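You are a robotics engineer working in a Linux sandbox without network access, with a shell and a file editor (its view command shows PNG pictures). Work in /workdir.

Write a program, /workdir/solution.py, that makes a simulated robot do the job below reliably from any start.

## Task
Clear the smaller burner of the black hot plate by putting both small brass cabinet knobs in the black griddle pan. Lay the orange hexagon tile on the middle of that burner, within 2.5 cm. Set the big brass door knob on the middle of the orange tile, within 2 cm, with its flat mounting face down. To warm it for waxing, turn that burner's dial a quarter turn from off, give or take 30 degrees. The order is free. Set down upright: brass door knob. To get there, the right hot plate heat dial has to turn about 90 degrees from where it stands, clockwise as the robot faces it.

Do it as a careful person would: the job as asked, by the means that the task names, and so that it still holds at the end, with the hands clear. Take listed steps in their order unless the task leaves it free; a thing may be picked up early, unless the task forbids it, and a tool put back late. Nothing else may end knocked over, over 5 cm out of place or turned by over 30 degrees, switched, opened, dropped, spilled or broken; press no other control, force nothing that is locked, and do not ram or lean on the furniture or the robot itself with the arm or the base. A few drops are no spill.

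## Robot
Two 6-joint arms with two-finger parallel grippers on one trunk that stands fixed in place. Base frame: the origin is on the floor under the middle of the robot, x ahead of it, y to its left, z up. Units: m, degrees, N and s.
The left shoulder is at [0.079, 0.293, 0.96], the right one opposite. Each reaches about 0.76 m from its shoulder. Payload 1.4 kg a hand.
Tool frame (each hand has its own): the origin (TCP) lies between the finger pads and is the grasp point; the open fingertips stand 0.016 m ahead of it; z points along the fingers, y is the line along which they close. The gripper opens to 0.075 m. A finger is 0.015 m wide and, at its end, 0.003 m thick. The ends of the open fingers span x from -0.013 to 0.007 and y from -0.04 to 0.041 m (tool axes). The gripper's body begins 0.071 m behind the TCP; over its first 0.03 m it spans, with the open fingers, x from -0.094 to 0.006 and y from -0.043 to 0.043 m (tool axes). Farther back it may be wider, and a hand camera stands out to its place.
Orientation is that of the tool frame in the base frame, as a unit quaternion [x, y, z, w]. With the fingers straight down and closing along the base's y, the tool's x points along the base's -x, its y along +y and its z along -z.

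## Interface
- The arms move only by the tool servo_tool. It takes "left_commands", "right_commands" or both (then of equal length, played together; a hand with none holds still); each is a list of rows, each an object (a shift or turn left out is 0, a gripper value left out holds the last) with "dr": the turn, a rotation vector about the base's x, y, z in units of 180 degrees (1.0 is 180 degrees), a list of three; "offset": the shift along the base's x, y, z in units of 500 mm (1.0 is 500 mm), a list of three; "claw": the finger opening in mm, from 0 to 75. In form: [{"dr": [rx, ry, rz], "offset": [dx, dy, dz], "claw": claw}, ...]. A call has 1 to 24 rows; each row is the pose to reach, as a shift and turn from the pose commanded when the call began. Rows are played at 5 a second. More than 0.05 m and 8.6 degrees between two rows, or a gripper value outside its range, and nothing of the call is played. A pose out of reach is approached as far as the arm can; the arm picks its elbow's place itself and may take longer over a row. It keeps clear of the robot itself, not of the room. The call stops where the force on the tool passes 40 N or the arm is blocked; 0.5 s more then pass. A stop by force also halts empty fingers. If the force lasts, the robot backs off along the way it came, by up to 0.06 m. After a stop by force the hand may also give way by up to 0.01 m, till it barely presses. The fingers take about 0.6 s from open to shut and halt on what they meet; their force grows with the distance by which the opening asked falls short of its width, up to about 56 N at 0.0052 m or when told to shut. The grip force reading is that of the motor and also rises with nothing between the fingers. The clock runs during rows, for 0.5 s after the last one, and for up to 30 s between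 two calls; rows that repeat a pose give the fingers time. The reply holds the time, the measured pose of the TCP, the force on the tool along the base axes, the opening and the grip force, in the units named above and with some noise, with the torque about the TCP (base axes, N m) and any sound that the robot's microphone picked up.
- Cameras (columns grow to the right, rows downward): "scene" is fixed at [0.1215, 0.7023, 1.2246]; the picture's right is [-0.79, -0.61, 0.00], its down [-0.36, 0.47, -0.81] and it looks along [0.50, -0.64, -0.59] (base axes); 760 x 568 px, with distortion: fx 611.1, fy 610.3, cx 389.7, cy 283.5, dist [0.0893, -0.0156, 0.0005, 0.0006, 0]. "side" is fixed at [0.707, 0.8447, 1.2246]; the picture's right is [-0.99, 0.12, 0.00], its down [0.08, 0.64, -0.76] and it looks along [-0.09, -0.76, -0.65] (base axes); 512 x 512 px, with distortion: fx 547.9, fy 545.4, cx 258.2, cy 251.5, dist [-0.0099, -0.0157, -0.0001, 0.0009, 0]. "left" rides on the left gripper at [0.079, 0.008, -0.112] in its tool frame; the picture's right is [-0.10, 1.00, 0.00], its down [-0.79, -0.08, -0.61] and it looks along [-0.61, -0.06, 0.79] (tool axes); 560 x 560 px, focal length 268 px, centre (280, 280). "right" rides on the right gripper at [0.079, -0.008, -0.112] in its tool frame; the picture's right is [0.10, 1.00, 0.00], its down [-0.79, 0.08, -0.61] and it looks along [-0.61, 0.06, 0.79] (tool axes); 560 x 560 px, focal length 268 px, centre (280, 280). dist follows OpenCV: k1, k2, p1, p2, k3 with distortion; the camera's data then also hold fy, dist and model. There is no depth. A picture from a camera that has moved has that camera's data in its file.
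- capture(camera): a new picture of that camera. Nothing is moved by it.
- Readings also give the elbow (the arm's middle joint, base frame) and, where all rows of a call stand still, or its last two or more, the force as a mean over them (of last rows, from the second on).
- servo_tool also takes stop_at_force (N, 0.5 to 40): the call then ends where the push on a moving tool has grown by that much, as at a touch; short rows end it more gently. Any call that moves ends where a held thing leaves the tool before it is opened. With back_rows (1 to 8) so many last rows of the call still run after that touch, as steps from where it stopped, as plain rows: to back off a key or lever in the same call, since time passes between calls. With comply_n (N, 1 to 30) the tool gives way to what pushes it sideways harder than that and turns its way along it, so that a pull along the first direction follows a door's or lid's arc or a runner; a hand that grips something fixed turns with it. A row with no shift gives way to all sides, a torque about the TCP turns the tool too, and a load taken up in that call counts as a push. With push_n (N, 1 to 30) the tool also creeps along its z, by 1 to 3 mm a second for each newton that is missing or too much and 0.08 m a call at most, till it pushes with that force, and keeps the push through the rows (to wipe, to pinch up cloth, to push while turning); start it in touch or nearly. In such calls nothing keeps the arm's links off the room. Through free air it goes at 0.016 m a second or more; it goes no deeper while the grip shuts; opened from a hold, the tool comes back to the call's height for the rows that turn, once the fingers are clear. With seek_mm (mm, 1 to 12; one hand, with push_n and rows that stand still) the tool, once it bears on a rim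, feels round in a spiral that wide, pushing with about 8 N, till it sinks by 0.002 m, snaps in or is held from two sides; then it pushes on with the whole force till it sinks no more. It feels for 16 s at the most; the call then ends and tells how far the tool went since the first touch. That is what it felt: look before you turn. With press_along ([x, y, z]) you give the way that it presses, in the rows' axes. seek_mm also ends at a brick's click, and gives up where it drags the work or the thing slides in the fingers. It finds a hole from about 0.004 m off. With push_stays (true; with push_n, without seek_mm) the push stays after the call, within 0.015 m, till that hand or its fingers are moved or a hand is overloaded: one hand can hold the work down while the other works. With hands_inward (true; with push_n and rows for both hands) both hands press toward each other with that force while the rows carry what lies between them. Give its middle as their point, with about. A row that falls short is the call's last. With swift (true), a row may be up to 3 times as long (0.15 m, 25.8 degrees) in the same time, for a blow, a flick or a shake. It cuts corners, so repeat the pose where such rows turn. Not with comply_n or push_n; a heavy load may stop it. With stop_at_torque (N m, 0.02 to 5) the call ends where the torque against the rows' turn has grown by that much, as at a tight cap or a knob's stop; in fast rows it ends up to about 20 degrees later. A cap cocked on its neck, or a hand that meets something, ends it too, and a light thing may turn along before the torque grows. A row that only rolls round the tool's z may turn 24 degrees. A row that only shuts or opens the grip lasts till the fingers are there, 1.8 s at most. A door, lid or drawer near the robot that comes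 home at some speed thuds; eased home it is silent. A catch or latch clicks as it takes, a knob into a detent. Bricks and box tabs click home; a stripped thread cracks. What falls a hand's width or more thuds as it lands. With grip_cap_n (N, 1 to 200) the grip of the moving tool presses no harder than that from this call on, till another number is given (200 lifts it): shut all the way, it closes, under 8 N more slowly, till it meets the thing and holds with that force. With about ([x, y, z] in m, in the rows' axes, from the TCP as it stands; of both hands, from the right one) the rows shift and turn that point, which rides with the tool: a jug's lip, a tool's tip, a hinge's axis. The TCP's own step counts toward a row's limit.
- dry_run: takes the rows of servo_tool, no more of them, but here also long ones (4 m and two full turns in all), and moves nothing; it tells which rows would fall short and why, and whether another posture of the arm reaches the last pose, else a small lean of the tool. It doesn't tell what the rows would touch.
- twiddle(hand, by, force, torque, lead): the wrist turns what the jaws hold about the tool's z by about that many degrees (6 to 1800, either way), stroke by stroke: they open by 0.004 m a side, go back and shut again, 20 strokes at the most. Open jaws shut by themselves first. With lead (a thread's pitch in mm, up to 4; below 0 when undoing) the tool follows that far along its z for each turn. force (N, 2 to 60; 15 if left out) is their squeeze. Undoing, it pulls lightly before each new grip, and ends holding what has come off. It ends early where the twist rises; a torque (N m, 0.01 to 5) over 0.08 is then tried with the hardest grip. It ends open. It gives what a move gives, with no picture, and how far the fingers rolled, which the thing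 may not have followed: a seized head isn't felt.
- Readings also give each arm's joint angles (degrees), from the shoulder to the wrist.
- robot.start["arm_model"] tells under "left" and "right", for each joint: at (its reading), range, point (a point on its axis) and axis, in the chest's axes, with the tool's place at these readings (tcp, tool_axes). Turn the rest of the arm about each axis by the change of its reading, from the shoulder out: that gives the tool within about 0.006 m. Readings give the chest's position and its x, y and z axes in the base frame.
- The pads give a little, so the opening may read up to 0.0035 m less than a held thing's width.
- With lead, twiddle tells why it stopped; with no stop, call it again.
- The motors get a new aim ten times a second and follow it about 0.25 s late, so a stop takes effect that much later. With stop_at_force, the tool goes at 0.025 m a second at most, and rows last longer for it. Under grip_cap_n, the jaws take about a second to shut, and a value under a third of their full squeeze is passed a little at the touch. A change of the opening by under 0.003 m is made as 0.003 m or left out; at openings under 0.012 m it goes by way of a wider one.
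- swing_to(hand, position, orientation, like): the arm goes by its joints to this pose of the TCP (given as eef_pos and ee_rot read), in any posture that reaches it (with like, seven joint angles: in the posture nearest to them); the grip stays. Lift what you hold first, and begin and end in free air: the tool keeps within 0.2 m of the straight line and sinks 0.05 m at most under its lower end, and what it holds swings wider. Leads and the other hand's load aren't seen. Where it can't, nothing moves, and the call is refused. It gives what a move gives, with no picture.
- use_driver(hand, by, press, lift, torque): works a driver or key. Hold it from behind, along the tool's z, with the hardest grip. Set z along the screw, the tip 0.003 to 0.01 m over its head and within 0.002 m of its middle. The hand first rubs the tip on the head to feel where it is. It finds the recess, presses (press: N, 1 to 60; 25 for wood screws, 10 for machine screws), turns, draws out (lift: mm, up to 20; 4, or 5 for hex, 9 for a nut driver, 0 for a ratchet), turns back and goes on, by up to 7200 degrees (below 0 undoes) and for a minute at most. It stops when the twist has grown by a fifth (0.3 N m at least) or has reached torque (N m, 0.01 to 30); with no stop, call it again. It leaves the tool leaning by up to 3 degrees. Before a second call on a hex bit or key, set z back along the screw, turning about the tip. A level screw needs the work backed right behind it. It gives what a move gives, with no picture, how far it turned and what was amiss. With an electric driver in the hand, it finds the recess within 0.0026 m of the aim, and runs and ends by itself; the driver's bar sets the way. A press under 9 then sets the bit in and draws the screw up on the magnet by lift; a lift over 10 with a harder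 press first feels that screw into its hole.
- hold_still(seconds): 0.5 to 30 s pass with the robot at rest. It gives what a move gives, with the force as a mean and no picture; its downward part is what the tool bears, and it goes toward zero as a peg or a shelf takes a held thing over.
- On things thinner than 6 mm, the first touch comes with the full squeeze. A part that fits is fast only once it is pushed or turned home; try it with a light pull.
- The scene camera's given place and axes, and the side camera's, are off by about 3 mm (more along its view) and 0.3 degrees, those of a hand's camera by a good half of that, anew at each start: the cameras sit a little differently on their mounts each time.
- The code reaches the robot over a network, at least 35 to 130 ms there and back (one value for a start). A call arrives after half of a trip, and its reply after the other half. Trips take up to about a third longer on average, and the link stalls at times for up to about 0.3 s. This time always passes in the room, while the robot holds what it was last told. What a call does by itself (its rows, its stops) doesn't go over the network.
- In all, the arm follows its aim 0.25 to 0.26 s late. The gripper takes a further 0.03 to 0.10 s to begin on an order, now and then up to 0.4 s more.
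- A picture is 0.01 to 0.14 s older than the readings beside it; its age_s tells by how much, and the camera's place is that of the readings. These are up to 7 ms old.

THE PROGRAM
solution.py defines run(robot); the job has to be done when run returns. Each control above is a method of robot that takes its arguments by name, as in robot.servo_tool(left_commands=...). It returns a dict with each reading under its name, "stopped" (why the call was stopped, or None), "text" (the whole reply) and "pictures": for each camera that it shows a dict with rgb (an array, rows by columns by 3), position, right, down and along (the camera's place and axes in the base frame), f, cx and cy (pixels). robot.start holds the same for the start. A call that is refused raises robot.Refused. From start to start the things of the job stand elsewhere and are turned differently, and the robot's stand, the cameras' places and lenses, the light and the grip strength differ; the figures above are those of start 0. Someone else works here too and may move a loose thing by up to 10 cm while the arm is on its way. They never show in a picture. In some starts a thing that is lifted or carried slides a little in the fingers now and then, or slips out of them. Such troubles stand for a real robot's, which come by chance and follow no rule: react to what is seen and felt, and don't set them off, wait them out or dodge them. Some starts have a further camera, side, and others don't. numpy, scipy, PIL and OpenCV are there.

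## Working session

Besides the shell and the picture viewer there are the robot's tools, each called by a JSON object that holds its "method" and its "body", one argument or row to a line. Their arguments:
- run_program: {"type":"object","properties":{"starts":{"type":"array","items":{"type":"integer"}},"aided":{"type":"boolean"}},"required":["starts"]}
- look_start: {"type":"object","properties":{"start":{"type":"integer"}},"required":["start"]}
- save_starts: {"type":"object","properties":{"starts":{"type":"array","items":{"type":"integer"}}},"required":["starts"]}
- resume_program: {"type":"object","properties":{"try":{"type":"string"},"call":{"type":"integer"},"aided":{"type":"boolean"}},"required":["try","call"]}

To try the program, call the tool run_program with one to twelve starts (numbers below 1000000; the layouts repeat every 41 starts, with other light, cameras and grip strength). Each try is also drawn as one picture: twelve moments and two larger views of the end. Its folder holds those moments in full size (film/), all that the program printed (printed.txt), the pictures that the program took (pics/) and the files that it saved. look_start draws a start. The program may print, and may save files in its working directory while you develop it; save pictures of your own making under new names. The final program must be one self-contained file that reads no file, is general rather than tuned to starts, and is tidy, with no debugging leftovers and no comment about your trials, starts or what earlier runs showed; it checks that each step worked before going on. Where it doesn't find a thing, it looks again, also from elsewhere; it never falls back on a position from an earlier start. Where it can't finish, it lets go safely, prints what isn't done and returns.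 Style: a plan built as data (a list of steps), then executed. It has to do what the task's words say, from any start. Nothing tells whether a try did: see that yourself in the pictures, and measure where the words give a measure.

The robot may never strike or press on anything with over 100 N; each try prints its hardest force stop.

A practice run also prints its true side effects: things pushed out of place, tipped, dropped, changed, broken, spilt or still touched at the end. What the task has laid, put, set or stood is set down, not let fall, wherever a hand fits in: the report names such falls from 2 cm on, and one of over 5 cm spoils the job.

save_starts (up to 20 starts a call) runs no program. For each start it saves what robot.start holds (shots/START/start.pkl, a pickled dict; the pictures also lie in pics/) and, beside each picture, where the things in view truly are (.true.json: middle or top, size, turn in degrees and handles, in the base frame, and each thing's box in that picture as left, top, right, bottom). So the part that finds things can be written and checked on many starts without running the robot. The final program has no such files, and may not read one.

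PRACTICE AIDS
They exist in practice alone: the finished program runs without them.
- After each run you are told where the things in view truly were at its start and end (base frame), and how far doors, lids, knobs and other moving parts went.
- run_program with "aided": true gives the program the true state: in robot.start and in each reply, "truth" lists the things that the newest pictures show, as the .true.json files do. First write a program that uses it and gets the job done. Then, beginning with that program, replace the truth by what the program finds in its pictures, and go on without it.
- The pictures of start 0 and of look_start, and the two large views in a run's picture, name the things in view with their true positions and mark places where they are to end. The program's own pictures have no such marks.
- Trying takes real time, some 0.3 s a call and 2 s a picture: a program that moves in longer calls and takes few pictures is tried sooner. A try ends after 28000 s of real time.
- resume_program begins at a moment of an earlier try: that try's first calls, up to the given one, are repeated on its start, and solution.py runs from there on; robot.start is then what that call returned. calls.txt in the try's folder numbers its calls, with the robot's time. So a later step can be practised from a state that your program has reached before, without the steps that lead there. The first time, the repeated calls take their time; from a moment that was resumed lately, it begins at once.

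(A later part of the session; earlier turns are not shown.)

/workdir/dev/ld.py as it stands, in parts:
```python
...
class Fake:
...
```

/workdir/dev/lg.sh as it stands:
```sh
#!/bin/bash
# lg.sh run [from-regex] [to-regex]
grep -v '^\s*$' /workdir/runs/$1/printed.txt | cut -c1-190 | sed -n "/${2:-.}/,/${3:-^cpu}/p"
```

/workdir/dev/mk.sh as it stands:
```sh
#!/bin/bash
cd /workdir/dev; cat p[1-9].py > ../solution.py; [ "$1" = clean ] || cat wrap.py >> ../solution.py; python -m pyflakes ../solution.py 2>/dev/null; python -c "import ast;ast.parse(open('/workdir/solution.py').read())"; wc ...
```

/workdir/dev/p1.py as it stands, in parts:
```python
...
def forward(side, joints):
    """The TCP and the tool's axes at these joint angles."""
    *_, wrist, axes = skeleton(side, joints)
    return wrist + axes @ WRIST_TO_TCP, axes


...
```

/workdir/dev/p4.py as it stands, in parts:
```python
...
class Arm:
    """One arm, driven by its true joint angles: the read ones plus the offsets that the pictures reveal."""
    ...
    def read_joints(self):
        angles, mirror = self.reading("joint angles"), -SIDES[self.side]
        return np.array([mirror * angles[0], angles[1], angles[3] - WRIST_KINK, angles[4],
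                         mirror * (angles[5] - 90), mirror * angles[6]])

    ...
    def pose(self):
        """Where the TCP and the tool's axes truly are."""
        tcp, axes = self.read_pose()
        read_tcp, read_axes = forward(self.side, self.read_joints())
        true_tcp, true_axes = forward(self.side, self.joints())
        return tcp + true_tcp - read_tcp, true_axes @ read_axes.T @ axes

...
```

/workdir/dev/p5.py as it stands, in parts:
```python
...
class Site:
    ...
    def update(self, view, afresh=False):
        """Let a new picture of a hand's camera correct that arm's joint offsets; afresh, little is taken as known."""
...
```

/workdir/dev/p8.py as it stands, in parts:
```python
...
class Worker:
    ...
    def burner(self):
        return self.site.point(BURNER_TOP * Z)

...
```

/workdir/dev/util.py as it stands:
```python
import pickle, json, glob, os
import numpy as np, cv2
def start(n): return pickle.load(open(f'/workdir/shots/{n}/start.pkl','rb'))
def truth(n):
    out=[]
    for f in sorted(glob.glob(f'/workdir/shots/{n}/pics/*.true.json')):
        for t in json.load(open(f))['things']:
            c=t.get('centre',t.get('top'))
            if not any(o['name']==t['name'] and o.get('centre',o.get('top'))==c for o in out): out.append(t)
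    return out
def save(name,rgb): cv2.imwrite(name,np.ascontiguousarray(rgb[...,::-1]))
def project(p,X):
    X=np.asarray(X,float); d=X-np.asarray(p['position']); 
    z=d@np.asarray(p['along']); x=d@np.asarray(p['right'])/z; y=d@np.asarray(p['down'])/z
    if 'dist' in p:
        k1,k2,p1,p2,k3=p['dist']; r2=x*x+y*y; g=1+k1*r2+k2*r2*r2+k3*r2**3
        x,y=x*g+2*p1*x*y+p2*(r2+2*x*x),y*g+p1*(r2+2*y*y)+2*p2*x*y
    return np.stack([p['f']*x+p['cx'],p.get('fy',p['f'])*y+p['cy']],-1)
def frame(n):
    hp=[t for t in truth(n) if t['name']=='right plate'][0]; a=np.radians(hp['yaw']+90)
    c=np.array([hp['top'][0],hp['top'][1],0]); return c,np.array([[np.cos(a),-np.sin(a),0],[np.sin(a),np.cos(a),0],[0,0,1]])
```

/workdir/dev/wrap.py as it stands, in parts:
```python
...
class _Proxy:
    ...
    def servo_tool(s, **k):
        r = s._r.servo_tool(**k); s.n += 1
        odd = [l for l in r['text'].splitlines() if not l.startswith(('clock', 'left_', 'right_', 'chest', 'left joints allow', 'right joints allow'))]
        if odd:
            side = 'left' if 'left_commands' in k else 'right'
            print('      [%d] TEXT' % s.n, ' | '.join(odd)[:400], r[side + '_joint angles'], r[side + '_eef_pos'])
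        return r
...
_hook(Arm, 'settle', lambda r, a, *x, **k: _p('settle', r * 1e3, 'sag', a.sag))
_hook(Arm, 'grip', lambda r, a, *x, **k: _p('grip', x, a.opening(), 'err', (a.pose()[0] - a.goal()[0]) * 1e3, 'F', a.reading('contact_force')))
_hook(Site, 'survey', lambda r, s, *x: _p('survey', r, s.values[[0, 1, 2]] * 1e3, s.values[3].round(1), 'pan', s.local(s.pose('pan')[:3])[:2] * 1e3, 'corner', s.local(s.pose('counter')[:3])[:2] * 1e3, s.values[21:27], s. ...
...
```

```bash
cd /workdir/dev; cp /tmp/e.py e.py; python e.py && ./mk.sh; ./lg.sh 033_start20 'both cabinet' | grep -v -E 'travel left c0|update' | head -75 | cut -c1-150
```

```text
1782 ../solution.py
Next: both cabinet knobs in the pan
   [35] travel left c10.4 h-17 p32 i0 err [-0.4  0.1  0.6]
   [36] aim first cabinet knob e[1.1 0.2 0.6] shift [-0.3  0.6 -0.9] off [-0.9  0.3 -0.3 -0.9 -2.6  3.2]
   [38] aim first cabinet knob e[1.  0.2 0.7] shift [-0.4 -0.4 -1.5] off [-0.9  0.4 -0.2 -1.1 -2.6  3.3]
   [39] settle [ 0.4  0.8 -1.1] sag [ 0.1  0.5 -1.4  0.8 -0.1 -0. ]
   [40] grip (np.float64(0.036), 6.5) 0.0354 err [1.8 0.5 2.7] F [4.0, -0.9, -4.8]
   [44] settle [-4.1  2.2 -5.5] sag [ 0.1  0.5 -1.3  0.8 -0.2 -0. ]
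   [45] grip (np.float64(0.032), 6.5) 0.0314 err [-2.7  2.7 -4.1] F [1.4, 0.5, -3.2]
   [46] grip (np.float64(0.028000000000000004), 6.5) 0.0284 err [-0.8  2.1 -1.3] F [2.6, -0.2, -1.8]
   [47] grip (np.float64(0.024000000000000007), 6.5) 0.0254 err [-1.2  2.3 -1.8] F [3.6, -0.9, -2.2]
   [48] grip (np.float64(0.02000000000000001), 6.5) 0.0214 err [-1.7  2.2 -2.3] F [-2.9, 0.6, 0.9]
   [49] grip (np.float64(0.016000000000000014), 6.5) 0.0174 err [-3.1  3.  -4.1] F [-2.7, 0.4, 1.2]
Trouble: the fingers did not meet the first cabinet knob
   [50] grip (0.0374,) 0.0374 err [-3.6  3.1 -5.3] F [-1.8, 1.1, 0.1]
      [54] TRUE cabinet knob [0.702, 0.097, 0.527] -177.0 0
   [56] observe ['left', 'scene', 'side'] tile e[-0.3 -0.6  1. ] door e[ 0.2 -0.3  0. ] firs e[0.5 0.2 0.5] seco e[ 0.6  1.1 -0. ]
Next: both cabinet knobs in the pan
   [57] travel left c11.2 h-18 p28 i0 err [1.3 0.7 1.3]
   [58] aim first cabinet knob e[0.5 0.1 0.6] shift [-0.1  1.  -1. ] off [-0.9  0.4 -0.3 -1.1 -2.9  3.2]
   [60] aim first cabinet knob e[ 0.6 -0.   0.7] shift [-0.2  0.  -2. ] off [-1.   0.3 -0.2 -0.9 -3.   3.5]
   [62] settle [-0.1  0.3 -1.1] sag [ 0.   0.4 -0.9  0.6 -0.2 -0.1]
   [63] grip (np.float64(0.036), 6.5) 0.037 err [-3.8  1.4 -6.9] F [-1.9, -0.2, 0.8]
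   [67] settle [-1.4 -0.2 -2.7] sag [ 0.   0.4 -1.3  0.7 -0.2 -0.1]
   [68] grip (np.float64(0.032), 6.5) 0.033 err [-3.   2.8 -4.5] F [3.9, -0.9, -2.3]
   [69] grip (np.float64(0.028000000000000004), 6.5) 0.0274 err [-3.6  3.1 -5.5] F [-3.1, 1.0, 1.4]
   [70] grip (np.float64(0.024000000000000007), 6.5) 0.0233 err [-3.5  1.7 -4.3] F [7.4, -2.2, -7.4]
   [71] grip (np.float64(0.02000000000000001), 6.5) 0.0193 err [-3.8  3.1 -5.5] F [1.5, -0.9, -2.2]
   [72] grip (np.float64(0.016000000000000014), 6.5) 0.0154 err [-2.8  2.8 -4.3] F [2.8, -0.3, -2.7]
Trouble: the fingers did not meet the first cabinet knob
   [73] grip (0.0354,) 0.0353 err [-2.8  3.  -4.3] F [3.1, -1.4, -3.2]
      [77] TRUE cabinet knob [0.703, 0.094, 0.527] -174.0 0
   [79] observe ['left', 'scene', 'side'] tile e[-0.7 -0.4  1.2] door e[ 0.3 -0.5  0. ] firs e[0.6 1.  0.5] seco e[ 0.6  0.9 -0. ]
Next: both cabinet knobs in the pan
   [80] travel left c13.4 h-18 p28 i0 err [ 1.7 -0.1  1.4]
   [81] aim first cabinet knob e[0.5 0.8 0.6] shift [-0.   0.5 -0.5] off [-0.9  0.4 -0.2 -1.1 -2.9  3.2]
   [83] aim first cabinet knob e[0.6 0.8 0.7] shift [-0.2  0.  -1.5] off [-1.   0.4 -0.1 -1.1 -2.9  3.4]
   [84] settle [0.2 0.9 0.2] sag [-0.   0.1 -0.4  0.2 -0.1 -0.1]
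   [85] grip (np.float64(0.036), 6.5) 0.037 err [-0.3  0.6 -0.5] F [5.7, -1.3, -4.6]
   [85] settle [ 0.3 -0.6  0.5] sag [-0.   0.1 -0.4  0.2 -0.1 -0.1]
   [86] grip (np.float64(0.032), 6.5) 0.033 err [-2.1  0.8 -3. ] F [-3.2, -0.1, 0.7]
   [87] grip (np.float64(0.028000000000000004), 6.5) 0.029 err [-1.7  0.6 -2.1] F [1.3, -1.5, -1.7]
   [88] grip (np.float64(0.024000000000000007), 6.5) 0.025 err [-0.2  0.4 -0.2] F [2.3, -1.4, -1.5]
   [89] grip (np.float64(0.02000000000000001), 6.5) 0.019 err [-0.3  0.3 -0.4] F [-2.0, 0.2, 1.7]
   [90] grip (np.float64(0.016000000000000014), 6.5) 0.016 err [-0.6  0.2 -0.7] F [-1.3, 0.8, 2.2]
Trouble: the fingers did not meet the first cabinet knob
   [91] grip (0.036000000000000004,) 0.036 err [-0.5  0.2 -0.6] F [-0.9, -0.1, -0.2]
   [97] observe ['left', 'scene', 'side'] tile e[-0.6 -0.6  1.3] door e[-0.1 -0.2  0. ] firs e[0.6 0.3 0.5] seco e[ 0.7  1.2 -0. ]
Next: both cabinet knobs in the pan
   [98] travel left c13.7 h-18 p28 i0 err [ 1.7 -0.6  0.8]
   [99] aim first cabinet knob e[0.6 0.2 0.5] shift [-0.2  0.5 -0.9] off [-0.9  0.4 -0.2 -1.2 -2.8  3.2]
   [101] aim first cabinet knob e[0.7 0.1 0.7] shift [-0.2  0.  -1.5] off [-1.   0.3 -0.  -1.  -2.9  3.5]
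   [102] settle [-0.2 -0.6 -0.9] sag [-0.1  0.3 -0.8  0.4 -0.  -0.2]
   [103] grip (np.float64(0.036), 6.5) 0.037 err [-0.2 -0.1 -0.3] F [-3.3, 0.7, 4.5]
   [103] settle [0.2 0.1 0.3] sag [-0.1  0.3 -0.8  0.4 -0.  -0.2]
   [104] grip (np.float64(0.032), 6.5) 0.033 err [ 2.4 -1.1  3.3] F [1.3, -0.4, -0.6]
   [105] grip (np.float64(0.028000000000000004), 6.5) 0.027 err [-2.7  0.6 -3.7] F [-3.4, 0.4, 2.1]
   [106] grip (np.float64(0.024000000000000007), 6.5) 0.024 err [-2.6  0.6 -3.5] F [-2.0, -0.4, 0.4]
   [107] grip (np.float64(0.02000000000000001), 6.5) 0.02 err [-2.8  0.2 -3.5] F [-1.9, 1.5, 1.1]
   [108] grip (np.float64(0.016000000000000014), 6.5) 0.016 err [-2.6  0.3 -3.4] F [-1.8, 0.1, -0.9]
Trouble: the fingers did not meet the first cabinet knob
   [109] grip (0.036000000000000004,) 0.036 err [-2.5  0.4 -3.3] F [-0.4, 0.0, 0.5]
   [115] observe ['left', 'scene', 'side'] tile e[-0.5 -0.3  1.5] door e[ 0.5 -0.4  0. ] firs e[0.2 0.1 0.5] seco e[ 0.2  1.  -0. ]
Next: both cabinet knobs in the pan
   [116] travel left c17.7 h-18 p28 i0 err [ 1.1 -0.3  1.8]
   [117] aim first cabinet knob e[0.2 0.  0.5] shift [-0.1  1.  -1. ] off [-0.9  0.4 -0.1 -1.2 -2.8  3.2]
   [119] aim first cabinet knob e[0.2 0.  0.6] shift [-0.3 -0.4 -1. ] off [-0.9  0.4  0.1 -1.5 -2.8  3.3]
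   [120] settle [ 0.2  0.8 -0.5] sag [ 0.   0.2 -0.7  0.4 -0.  -0. ]
   [121] grip (np.float64(0.036), 6.5) 0.037 err [-0.3  1.1 -0.4] F [1.2, -0.2, -1.4]
   [121] settle [ 0.4 -1.1  0.3] sag [ 0.   0.2 -0.7  0.4 -0.  -0. ]
   [122] grip (np.float64(0.032), 6.5) 0.033 err [-0.7  0.8 -0.8] F [-2.1, 0.5, 0.3]
   [123] grip (np.float64(0.028000000000000004), 6.5) 0.027 err [0.8 0.3 1.1] F [1.8, -0.5, -1.7]
   [124] grip (np.float64(0.024000000000000007), 6.5) 0.0232 err [-0.1  0.9 -0. ] F [-2.4, 0.2, 1.4]
   [125] grip (np.float64(0.02000000000000001), 6.5) 0.0191 err [0.  0.9 0.1] F [-0.1, 1.0, 1.0]
   [126] grip (np.float64(0.016000000000000014), 6.5) 0.0151 err [-0.6  0.9 -0.8] F [-2.8, 1.3, 1.4]
Trouble: the fingers did not meet the first cabinet knob
```

```bash
cd /workdir/dev; ./lg.sh 033_start1 'door knob upright' | grep -v -E 'travel left c0|update' | head -36 | cut -c1-150
```

```text
Next: the door knob upright on the tile's middle
   [96] travel left c11.0 h-18 p40 i0 err [1.2 0.4 1. ]
   [97] aim door knob e[-0.  -1.3  0. ] shift [-0.1  4.  -2. ] off [ 1.2  0.5 -0.2 -0.5  0.3  1.2]
   [99] aim door knob e[-0.1 -1.4 -0.1] shift [ 0.8  2.3 -0.2] off [ 1.1  0.4 -0.2 -0.2  0.3  1.2]
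   [101] settle [-1.  -0.7  0.1] sag [-0.1 -0.2  0.5 -0.4 -0.1  0.2]
   [102] grip (np.float64(0.068), 6.5) 0.068 err [0.5 0.2 0.1] F [4.0, -1.5, -2.7]
   [102] settle [ 0.  -0.1  0.7] sag [-0.1 -0.2  0.5 -0.4 -0.1  0.2]
   [103] grip (np.float64(0.064), 6.5) 0.064 err [ 0.4  0.2 -0. ] F [1.0, -0.4, -0.3]
   [104] grip (np.float64(0.06), 6.5) 0.0601 err [ 0.4  0.2 -0. ] F [0.0, 0.2, 0.4]
   [105] grip (np.float64(0.055999999999999994), 6.5) 0.0571 err [ 0.5  0.4 -0. ] F [0.5, -0.2, 0.2]
   [106] grip (np.float64(0.05199999999999999), 6.5) 0.0571 err [ 0.5  0.4 -0. ] F [-0.3, -0.1, 0.3]
   [109] grip (0.075,) 0.0749 err [-1.   0.8  0.8] F [3.9, -2.4, -5.0]
   [111] dragged door knob e[-9.9 18.4 -0.1]
      [112] TRUE brass door knob [0.631, 0.102, 0.472] -87.0 0
   [114] observe ['left', 'scene', 'side'] tile e[1.7 0.2 0.5] door e[-0.4 -1.7  0. ] firs e[ 1.7  0.2 -0. ] seco e[ 1.6 -0.2 -0. ]
Next: the door knob upright on the tile's middle
   [115] travel left c4.4 h-19 p48 i0 err [ 1.9 -0.1  2.9]
   [116] aim door knob e[-0.5 -1.8 -0. ] shift [-1.   0.2 -1.1] off [ 1.1  0.4 -0.3 -0.1  0.4  1.3]
Trouble: the door knob is no longer where it was
   [119] grip (0.075,) 0.0749 err [1.2 0.6 1.4] F [-1.9, 0.8, 1.7]
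   [125] observe ['left', 'scene', 'side'] tile e[ 0.5 -1.   0.5] door e[-0.6 -1.9  0. ] firs e[ 1.6  0.8 -0. ] seco e[ 2.   1.4 -0. ]
Next: the door knob upright on the tile's middle
   [126] travel left c4.4 h-19 p48 i0 err [ 1.1  0.3 -0.3]
   [127] aim door knob e[-0.7 -1.9 -0.1] shift [-0.9  0.6 -1.2] off [ 1.   0.3 -0.4  0.1  0.2  1.3]
Trouble: the door knob is no longer where it was
   [130] grip (0.075,) 0.0749 err [1.1 0.5 0.4] F [2.2, -0.5, -1.3]
   [136] observe ['left', 'scene', 'side'] tile e[ 0.8 -0.7  0.5] door e[-0.7 -2.   0. ] firs e[ 1.7  0.7 -0. ] seco e[ 2.1  1.2 -0. ]
Next: the door knob upright on the tile's middle
   [137] travel left c4.4 h-19 p48 i0 err [2.8 1.5 0.2]
   [138] aim door knob e[-0.8 -2.  -0. ] shift [-0.7  0.1 -0.7] off [ 1.   0.3 -0.4  0.1  0.2  1.2]
Trouble: the door knob is no longer where it was
   [141] grip (0.075,) 0.0749 err [ 0.3  0.2 -0.7] F [1.8, -0.9, -1.3]
   [147] observe ['left', 'scene', 'side'] tile e[ 0.8 -0.7  0.5] door e[-0.5 -2.3  0. ] firs e[ 1.7  0.6 -0. ] seco e[ 2.1  1.2 -0. ]
Next: the door knob upright on the tile's middle
   [148] travel left c4.4 h-19 p48 i0 err [0.7 1.7 0.6]
   [149] aim door knob e[-0.5 -2.3 -0. ] shift [-0.9  0.6 -1.2] off [ 1.   0.3 -0.4  0.2  0.2  1.2]
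```

```bash
cd /workdir/dev; cat > t30.py <<'E'
from ld import *
np.set_printoptions(precision=4,suppress=True)
r=Fake(20); a=Arm(r,'left')
a.reply=dict(r.start); a.reply.update({'left_joint angles':[16.6, 114.2, 0.0, 26.0, -17.8, 87.5, 3.4],'left_eef_pos':[0.6734, 0.107, 0.5364],'left_ee_rot':[0.111, 0.869, -0.103, 0.471]})
print(a.read_joints(), forward('left',a.read_joints())[0])
a.offset=np.array([-1,.3,0,-1.2,-2.7,3.3]); t,R=a.pose(); print(t,R, t+R@[-.008,0,.014])
for i in range(6):
    o=np.zeros(6); o[i]=a.offset[i]; print(i,(forward('left',a.read_joints()+o)[0]-forward('left',a.read_joints())[0])*1e3)
import pickle
U=pickle.load(open('/workdir/runs/033_start20/upd.pkl','rb'))
for u in U[:14]: print(u['n'],u['values'][:4],u['off'],u['q'])
E
python t30.py
```

```text
[-16.6  114.2   12.24 -17.8    2.5   -3.4 ] [0.6732 0.1069 0.5363]
[0.6744 0.1058 0.5367] [[-0.4986  0.299   0.8136]
 [ 0.1556  0.9543 -0.2553]
 [-0.8528 -0.0007 -0.5223]] [0.6898 0.101  0.5362]
0 [ -3.4634 -10.6726   0.    ]
1 [-2.1343  0.6363 -3.2552]
2 [0. 0. 0.]
3 [ 3.2879 -0.9802  3.7877]
4 [ 2.4642  7.4379 -0.1501]
5 [ 0.7725  2.41   -0.1245]
7 [ 0.6865  0.0641  0.4394 -0.1142] [-0.9509  0.4196 -0.1571 -1.196  -2.6379  2.8249] [-14.5   65.4   64.54  17.5    3.    -2.3 ]
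11 [ 0.6865  0.0642  0.4392 -0.1107] [-0.9038  0.3519 -0.2626 -0.9345 -2.775   3.104 ] [-20.    78.1   61.14 -17.5    3.    -2.9 ]
13 [ 0.6865  0.0642  0.4392 -0.1133] [-0.9258  0.3531 -0.2955 -0.9081 -2.7995  3.1774] [-20.1   90.7   50.34 -19.7    2.9   -3.1 ]
26 [ 0.6864  0.0642  0.4391 -0.1106] [-0.9833  0.3634 -0.2683 -0.9906 -2.6086  2.9868] [ -2.    93.1   42.54 -14.9    2.3   -3.3 ]
32 [ 0.6863  0.0642  0.4391 -0.1086] [-1.0398  0.3772 -0.174  -0.9199 -2.4731  2.9967] [ -1.9   76.1   65.14 -20.2    2.5   -3.1 ]
36 [ 0.6862  0.0643  0.4389 -0.1068] [-0.9119  0.3132 -0.2557 -0.8971 -2.6227  3.2328] [-16.4   83.    58.84 -33.     2.4   -3.2 ]
38 [ 0.6862  0.0643  0.4389 -0.1116] [-0.9237  0.3596 -0.1869 -1.0537 -2.6302  3.2925] [-16.6   96.5   45.24 -33.1    2.6   -3.3 ]
54 [ 0.6863  0.0643  0.4389 -0.1117] [-1.2504  0.5103 -0.1246 -1.1495 -2.678   2.7932] [-14.3   65.4   65.14  17.1    2.4   -3.3 ]
58 [ 0.6863  0.0644  0.4388 -0.1182] [-0.9497  0.3936 -0.273  -1.0821 -2.8927  3.1812] [-16.3   84.8   59.34 -39.     2.7   -2.9 ]
60 [ 0.6862  0.0645  0.4387 -0.1212] [-1.0457  0.3373 -0.1792 -0.8802 -3.0186  3.4757] [-16.7   98.4   45.84 -39.3    3.1   -3.  ]
77 [ 0.6862  0.0645  0.4387 -0.1203] [-1.2224  0.497  -0.1356 -1.1749 -2.6558  2.8566] [-14.2   65.    65.64  16.3    3.    -3.4 ]
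81 [ 0.6862  0.0647  0.4387 -0.1265] [-0.9485  0.4127 -0.2376 -1.1286 -2.8537  3.1789] [-16.5   84.5   59.84 -39.1    2.6   -3.2 ]
83 [ 0.6862  0.0647  0.4385 -0.1302] [-1.0272  0.3582 -0.1059 -1.1041 -2.9377  3.4293] [-16.8   98.3   46.14 -39.4    2.9   -2.8 ]
95 [ 0.6862  0.0647  0.4386 -0.1308] [-1.1347  0.4741 -0.0157 -1.2383 -2.5974  2.9357] [-14.2   64.6   66.24  16.3    2.8   -3.2 ]
```

```bash
cd /workdir/dev; python - <<'E'
from ld import *
m=start(20)['arm_model']['left']
for j in (m['joints'] if 'joints' in m else m): print(j if isinstance(j,dict) else (j,m[j]))
E
cd /workdir; cat > solution.py <<'E'
import numpy as np
def run(robot):
    def p(t, r): print(t, r['clock'], r['left_joint angles'], r['left_eef_pos'], round(float(np.linalg.norm(np.array(r['left_eef_pos']) - [.079, .294, .96])), 4), [l[:150] for l in r['text'].splitlines() if not l.startswith(('clock', 'left_', 'right_', 'chest', 'left joints'))])
    p('', robot.start)
    u = np.array([.81, -.25, -.53])
    p('up', robot.servo_tool(left_commands=[{'offset': [0.01, -0.003, .02]}, {'offset': [0.02, -0.006, .04]}, {'offset': [0.02, -0.006, .04]}]))
    for k in range(6):
        p('out', robot.servo_tool(left_commands=[{'offset': list(u * .003 / .5)}] * 3))
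        p('   ', robot.servo_tool(left_commands=[{'claw': 46}] * 2))
        p('   ', robot.servo_tool(left_commands=[{'claw': 50}] * 2))
    print(' '*2000)
E
```

```text
('at', [15.42, 39.74, 0.0, 98.56, 41.43, 90.35, 15.34])
('range', [[-148.0, 173.0], [-88.0, 118.0], [0.0, 0.0], [2.0, 175.0], [-88.0, 88.0], [2.0, 178.0], [-118.0, 118.0]])
('point', [[0.06, 0.3, -0.0409], [0.0793, 0.2947, 0.0], [0.0793, 0.2947, 0.0], [0.242, 0.2498, 0.203], [0.4423, 0.1946, 0.06], [0.4807, 0.184, -0.0138], [0.4428, 0.1947, -0.0493]])
('axis', [[0.0, 0.0, -1.0], [0.2658, 0.964, 0.0], [0.0, 0.0, 0.0], [0.2658, 0.964, 0.0], [0.2658, 0.964, 0.0], [0.964, -0.2658, 0.0047], [-0.0061, -0.0046, 1.0]])
('slides', [False, False, False, False, False, False, False])
('tcp', [0.3996, 0.1953, -0.1806])
('tool_axes', [[-1.0, 0.0014, -0.0061], [0.0013, 1.0, 0.0046], [0.0061, 0.0046, -1.0]])
```

{"method": "resume_program", "body": {
  "try": "033_start20",
  "call": 39
}}

```text
start 20: the program ran to its end; ended at 115 s after 19 calls; force stops 0; side effects: none; picture: runs/034_start20/film.png
truly, at the start (base frame, m): cabinet knob middle [0.64, 0.08, 0.527], turned 180.0 degrees; griddle pan middle [0.736, 0.267, 0.537], turned -30.0 degrees; cabinet knob middle [0.7, 0.1, 0.527], turned 180.0 degrees; hexagon floor tile middle [0.55, -0.17, 0.493], turned 180.0 degrees; right plate top [0.69, 0.065, 0.515], turned -90.0 degrees; brass door knob middle [0.687, -0.189, 0.472], turned -136.0 degrees; right hot plate heat dial middle [0.549, 0.065, 0.479], turned to 210.0 degrees (shut 210.0, open 0.0); soda cup middle [0.58, -0.425, 0.815], turned 180.0 degrees; finish nail box middle [0.55, -0.17, 0.465], turned 180.0 degrees; left hot plate heat dial middle [0.549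, 0.315, 0.479], turned to 210.0 degrees (shut 210.0, open 0.0); hot plate middle [0.685, 0.19, 0.477], turned -90.0 degrees; takeout box middle [0.75, -0.46, 0.77], turned -90.0 degrees
truly, at the end (base frame, m): cabinet knob middle [0.671, 0.266, 0.532], turned -161.0 degrees; griddle pan middle [0.736, 0.267, 0.537], turned -30.0 degrees; cabinet knob middle [0.7, 0.1, 0.527], turned 180.0 degrees; hexagon floor tile middle [0.55, -0.17, 0.493], turned 180.0 degrees; right plate top [0.69, 0.065, 0.515], turned -90.0 degrees; brass door knob middle [0.687, -0.189, 0.472], turned -136.0 degrees; right hot plate heat dial middle [0.549, 0.065, 0.479], turned to 210.0 degrees (shut 210.0, open 0.0); hot plate middle [0.685, 0.19, 0.477], turned -90.0 degrees; left hot plate heat dial middle [0.549, 0.315, 0.479], turned to 210.0 degrees (shut 210.0, open 0.0); finish nail box middle [0.55, -0.17, 0.465], turned 180.0 degrees; soda cup middle [0.58, -0.425, 0.815], turned 180.0 degrees; hot plate cord middle [1.014, 0.089, 0.367]; hot plate plug middle [1.123, 0.13, 0.47], turned -90.0 degrees
truly, parts that move: right hot plate heat dial turns from 210 (shut) to 0 (open) degrees: 210 at the start, 210 to 210 on the way, 210 at the end; left hot plate heat dial turns from 210 (shut) to 0 (open) degrees: 210 at the start, 210 to 210 on the way, 210 at the end
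 []
    111.9 [16.7, 116.4, 0.0, 14.5, -8.1, 87.7, 3.5] [0.6886, 0.101, 0.5608] 0.7538 []
out 112.9 [16.7, 116.4, 0.0, 14.6, -8.2, 87.7, 3.5] [0.6886, 0.1013, 0.5608] 0.7537 ['left hand out of reach, approached as far as the arm can: row 1 (row 1: joint 2 at its end (1 is at the shoulder); short by 0.003 m and 0.0 degrees)']
    113.9 [16.7, 116.4, 0.0, 14.8, -8.3, 87.3, 3.5] [0.6871, 0.1012, 0.5588] 0.7536 []
    115.0 [16.7, 116.4, 0.0, 14.8, -8.1, 87.3, 3.5] [0.6869, 0.101, 0.559] 0.7534 []
```

```bash
cd /workdir; grep -v '^\s*$' runs/034*/printed.txt | cut -c1-260
```

```text
 94.9 [16.7, 113.8, 0.0, 25.0, -16.1, 87.5, 3.4] [0.6765, 0.1051, 0.5422] 0.7532 []
up 96.1 [16.7, 113.4, 0.0, 24.7, -13.5, 87.5, 3.4] [0.6733, 0.1061, 0.5402] 0.7515 []
out 97.4 [16.7, 115.6, 0.0, 15.4, -9.1, 87.5, 3.4] [0.6922, 0.1005, 0.5662] 0.754 []
    98.4 [16.6, 115.8, 0.0, 15.6, -8.9, 87.5, 3.5] [0.6895, 0.1016, 0.5619] 0.7538 []
    99.4 [16.6, 115.7, 0.0, 15.4, -8.4, 87.5, 3.4] [0.6893, 0.1016, 0.5625] 0.7533 []
out 100.3 [16.6, 115.7, 0.0, 15.4, -8.4, 87.5, 3.4] [0.6893, 0.1016, 0.5625] 0.7533 ['left hand out of reach, approached as far as the arm can: row 1 (row 1: joint 2 at its end (1 is at the shoulder); short by 0.004 m and 0.0 degrees)']
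    101.5 [16.7, 116.2, 0.0, 15.0, -8.4, 87.6, 3.4] [0.6884, 0.1016, 0.5605] 0.7536 []
    102.5 [16.7, 116.3, 0.0, 14.9, -8.3, 87.5, 3.5] [0.6881, 0.1019, 0.56] 0.7536 []
out 103.4 [16.6, 116.4, 0.0, 15.5, -8.7, 87.5, 3.5] [0.6851, 0.1027, 0.5553] 0.7535 ['left hand out of reach, approached as far as the arm can: row 1 (row 1: joint 2 at its end (1 is at the shoulder); short by 0.003 m and 0.0 degrees)']
    104.4 [16.7, 116.5, 0.0, 16.1, -9.0, 87.5, 3.5] [0.6825, 0.1035, 0.5508] 0.7536 []
    105.5 [16.7, 116.4, 0.0, 16.3, -8.7, 87.6, 3.5] [0.6818, 0.1034, 0.5503] 0.7534 []
out 106.5 [16.7, 116.4, 0.0, 16.2, -8.7, 87.6, 3.5] [0.6818, 0.1034, 0.5504] 0.7533 ['left hand out of reach, approached as far as the arm can: row 2 (row 2: joint 2 at its end (1 is at the shoulder); short by 0.003 m and 0.0 degrees)']
    107.7 [16.6, 116.3, 0.0, 15.7, -8.8, 87.5, 3.5] [0.6855, 0.1026, 0.5554] 0.7538 []
    108.8 [16.7, 116.2, 0.0, 14.8, -8.3, 87.5, 3.5] [0.6886, 0.1015, 0.5608] 0.7537 []
out 109.6 [16.7, 116.2, 0.0, 14.8, -8.3, 87.5, 3.5] [0.6886, 0.1015, 0.5608] 0.7537 ['left hand out of reach, approached as far as the arm can: row 1 (row 1: joint 2 at its end (1 is at the shoulder); short by 0.003 m and 0.0 degrees)']
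    110.8 [16.7, 116.3, 0.0, 14.7, -8.2, 87.6, 3.5] [0.6887, 0.1015, 0.5608] 0.7538 []
    111.9 [16.7, 116.4, 0.0, 14.5, -8.1, 87.7, 3.5] [0.6886, 0.101, 0.5608] 0.7538 []
out 112.9 [16.7, 116.4, 0.0, 14.6, -8.2, 87.7, 3.5] [0.6886, 0.1013, 0.5608] 0.7537 ['left hand out of reach, approached as far as the arm can: row 1 (row 1: joint 2 at its end (1 is at the shoulder); short by 0.003 m and 0.0 degrees)']
    113.9 [16.7, 116.4, 0.0, 14.8, -8.3, 87.3, 3.5] [0.6871, 0.1012, 0.5588] 0.7536 []
    115.0 [16.7, 116.4, 0.0, 14.8, -8.1, 87.3, 3.5] [0.6869, 0.101, 0.559] 0.7534 []
```

```bash
cd /workdir/dev; sed -i "s/_p('grip', x, a.opening()/_p('grip', np.array(x) * [1e3, 1][:len(x)], a.opening()/" wrap.py; ./mk.sh; cat > sm.sh <<'E'
#!/bin/bash
# sm.sh run-prefix : one line of steps for each start
for d in /workdir/runs/$1_*; do echo "$(basename $d): $(grep -E '^(Next|Trouble|Not done|The job|Traceback|[A-Za-z]*Error)|dragged' $d/printed.txt | sed -E 's/Next: one.*/K1/; s/Next: both.*/K2/; s/Next: the tile drawn.*/draw/; s/Next: the tile on the burner$/lay/; s/Next: the tile on the burner.s.*/nudge/; s/Next: the door.*/door/; s/Next: the dial.*/dial/; s/.*dragged.*/(drag)/; s/Trouble: (.{0,70}).*/{\1}/; s/The job is done./DONE/' | tr '\n' ' ' | cut -c1-700)"; done
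E
chmod +x sm.sh
```

```text
1782 ../solution.py
```

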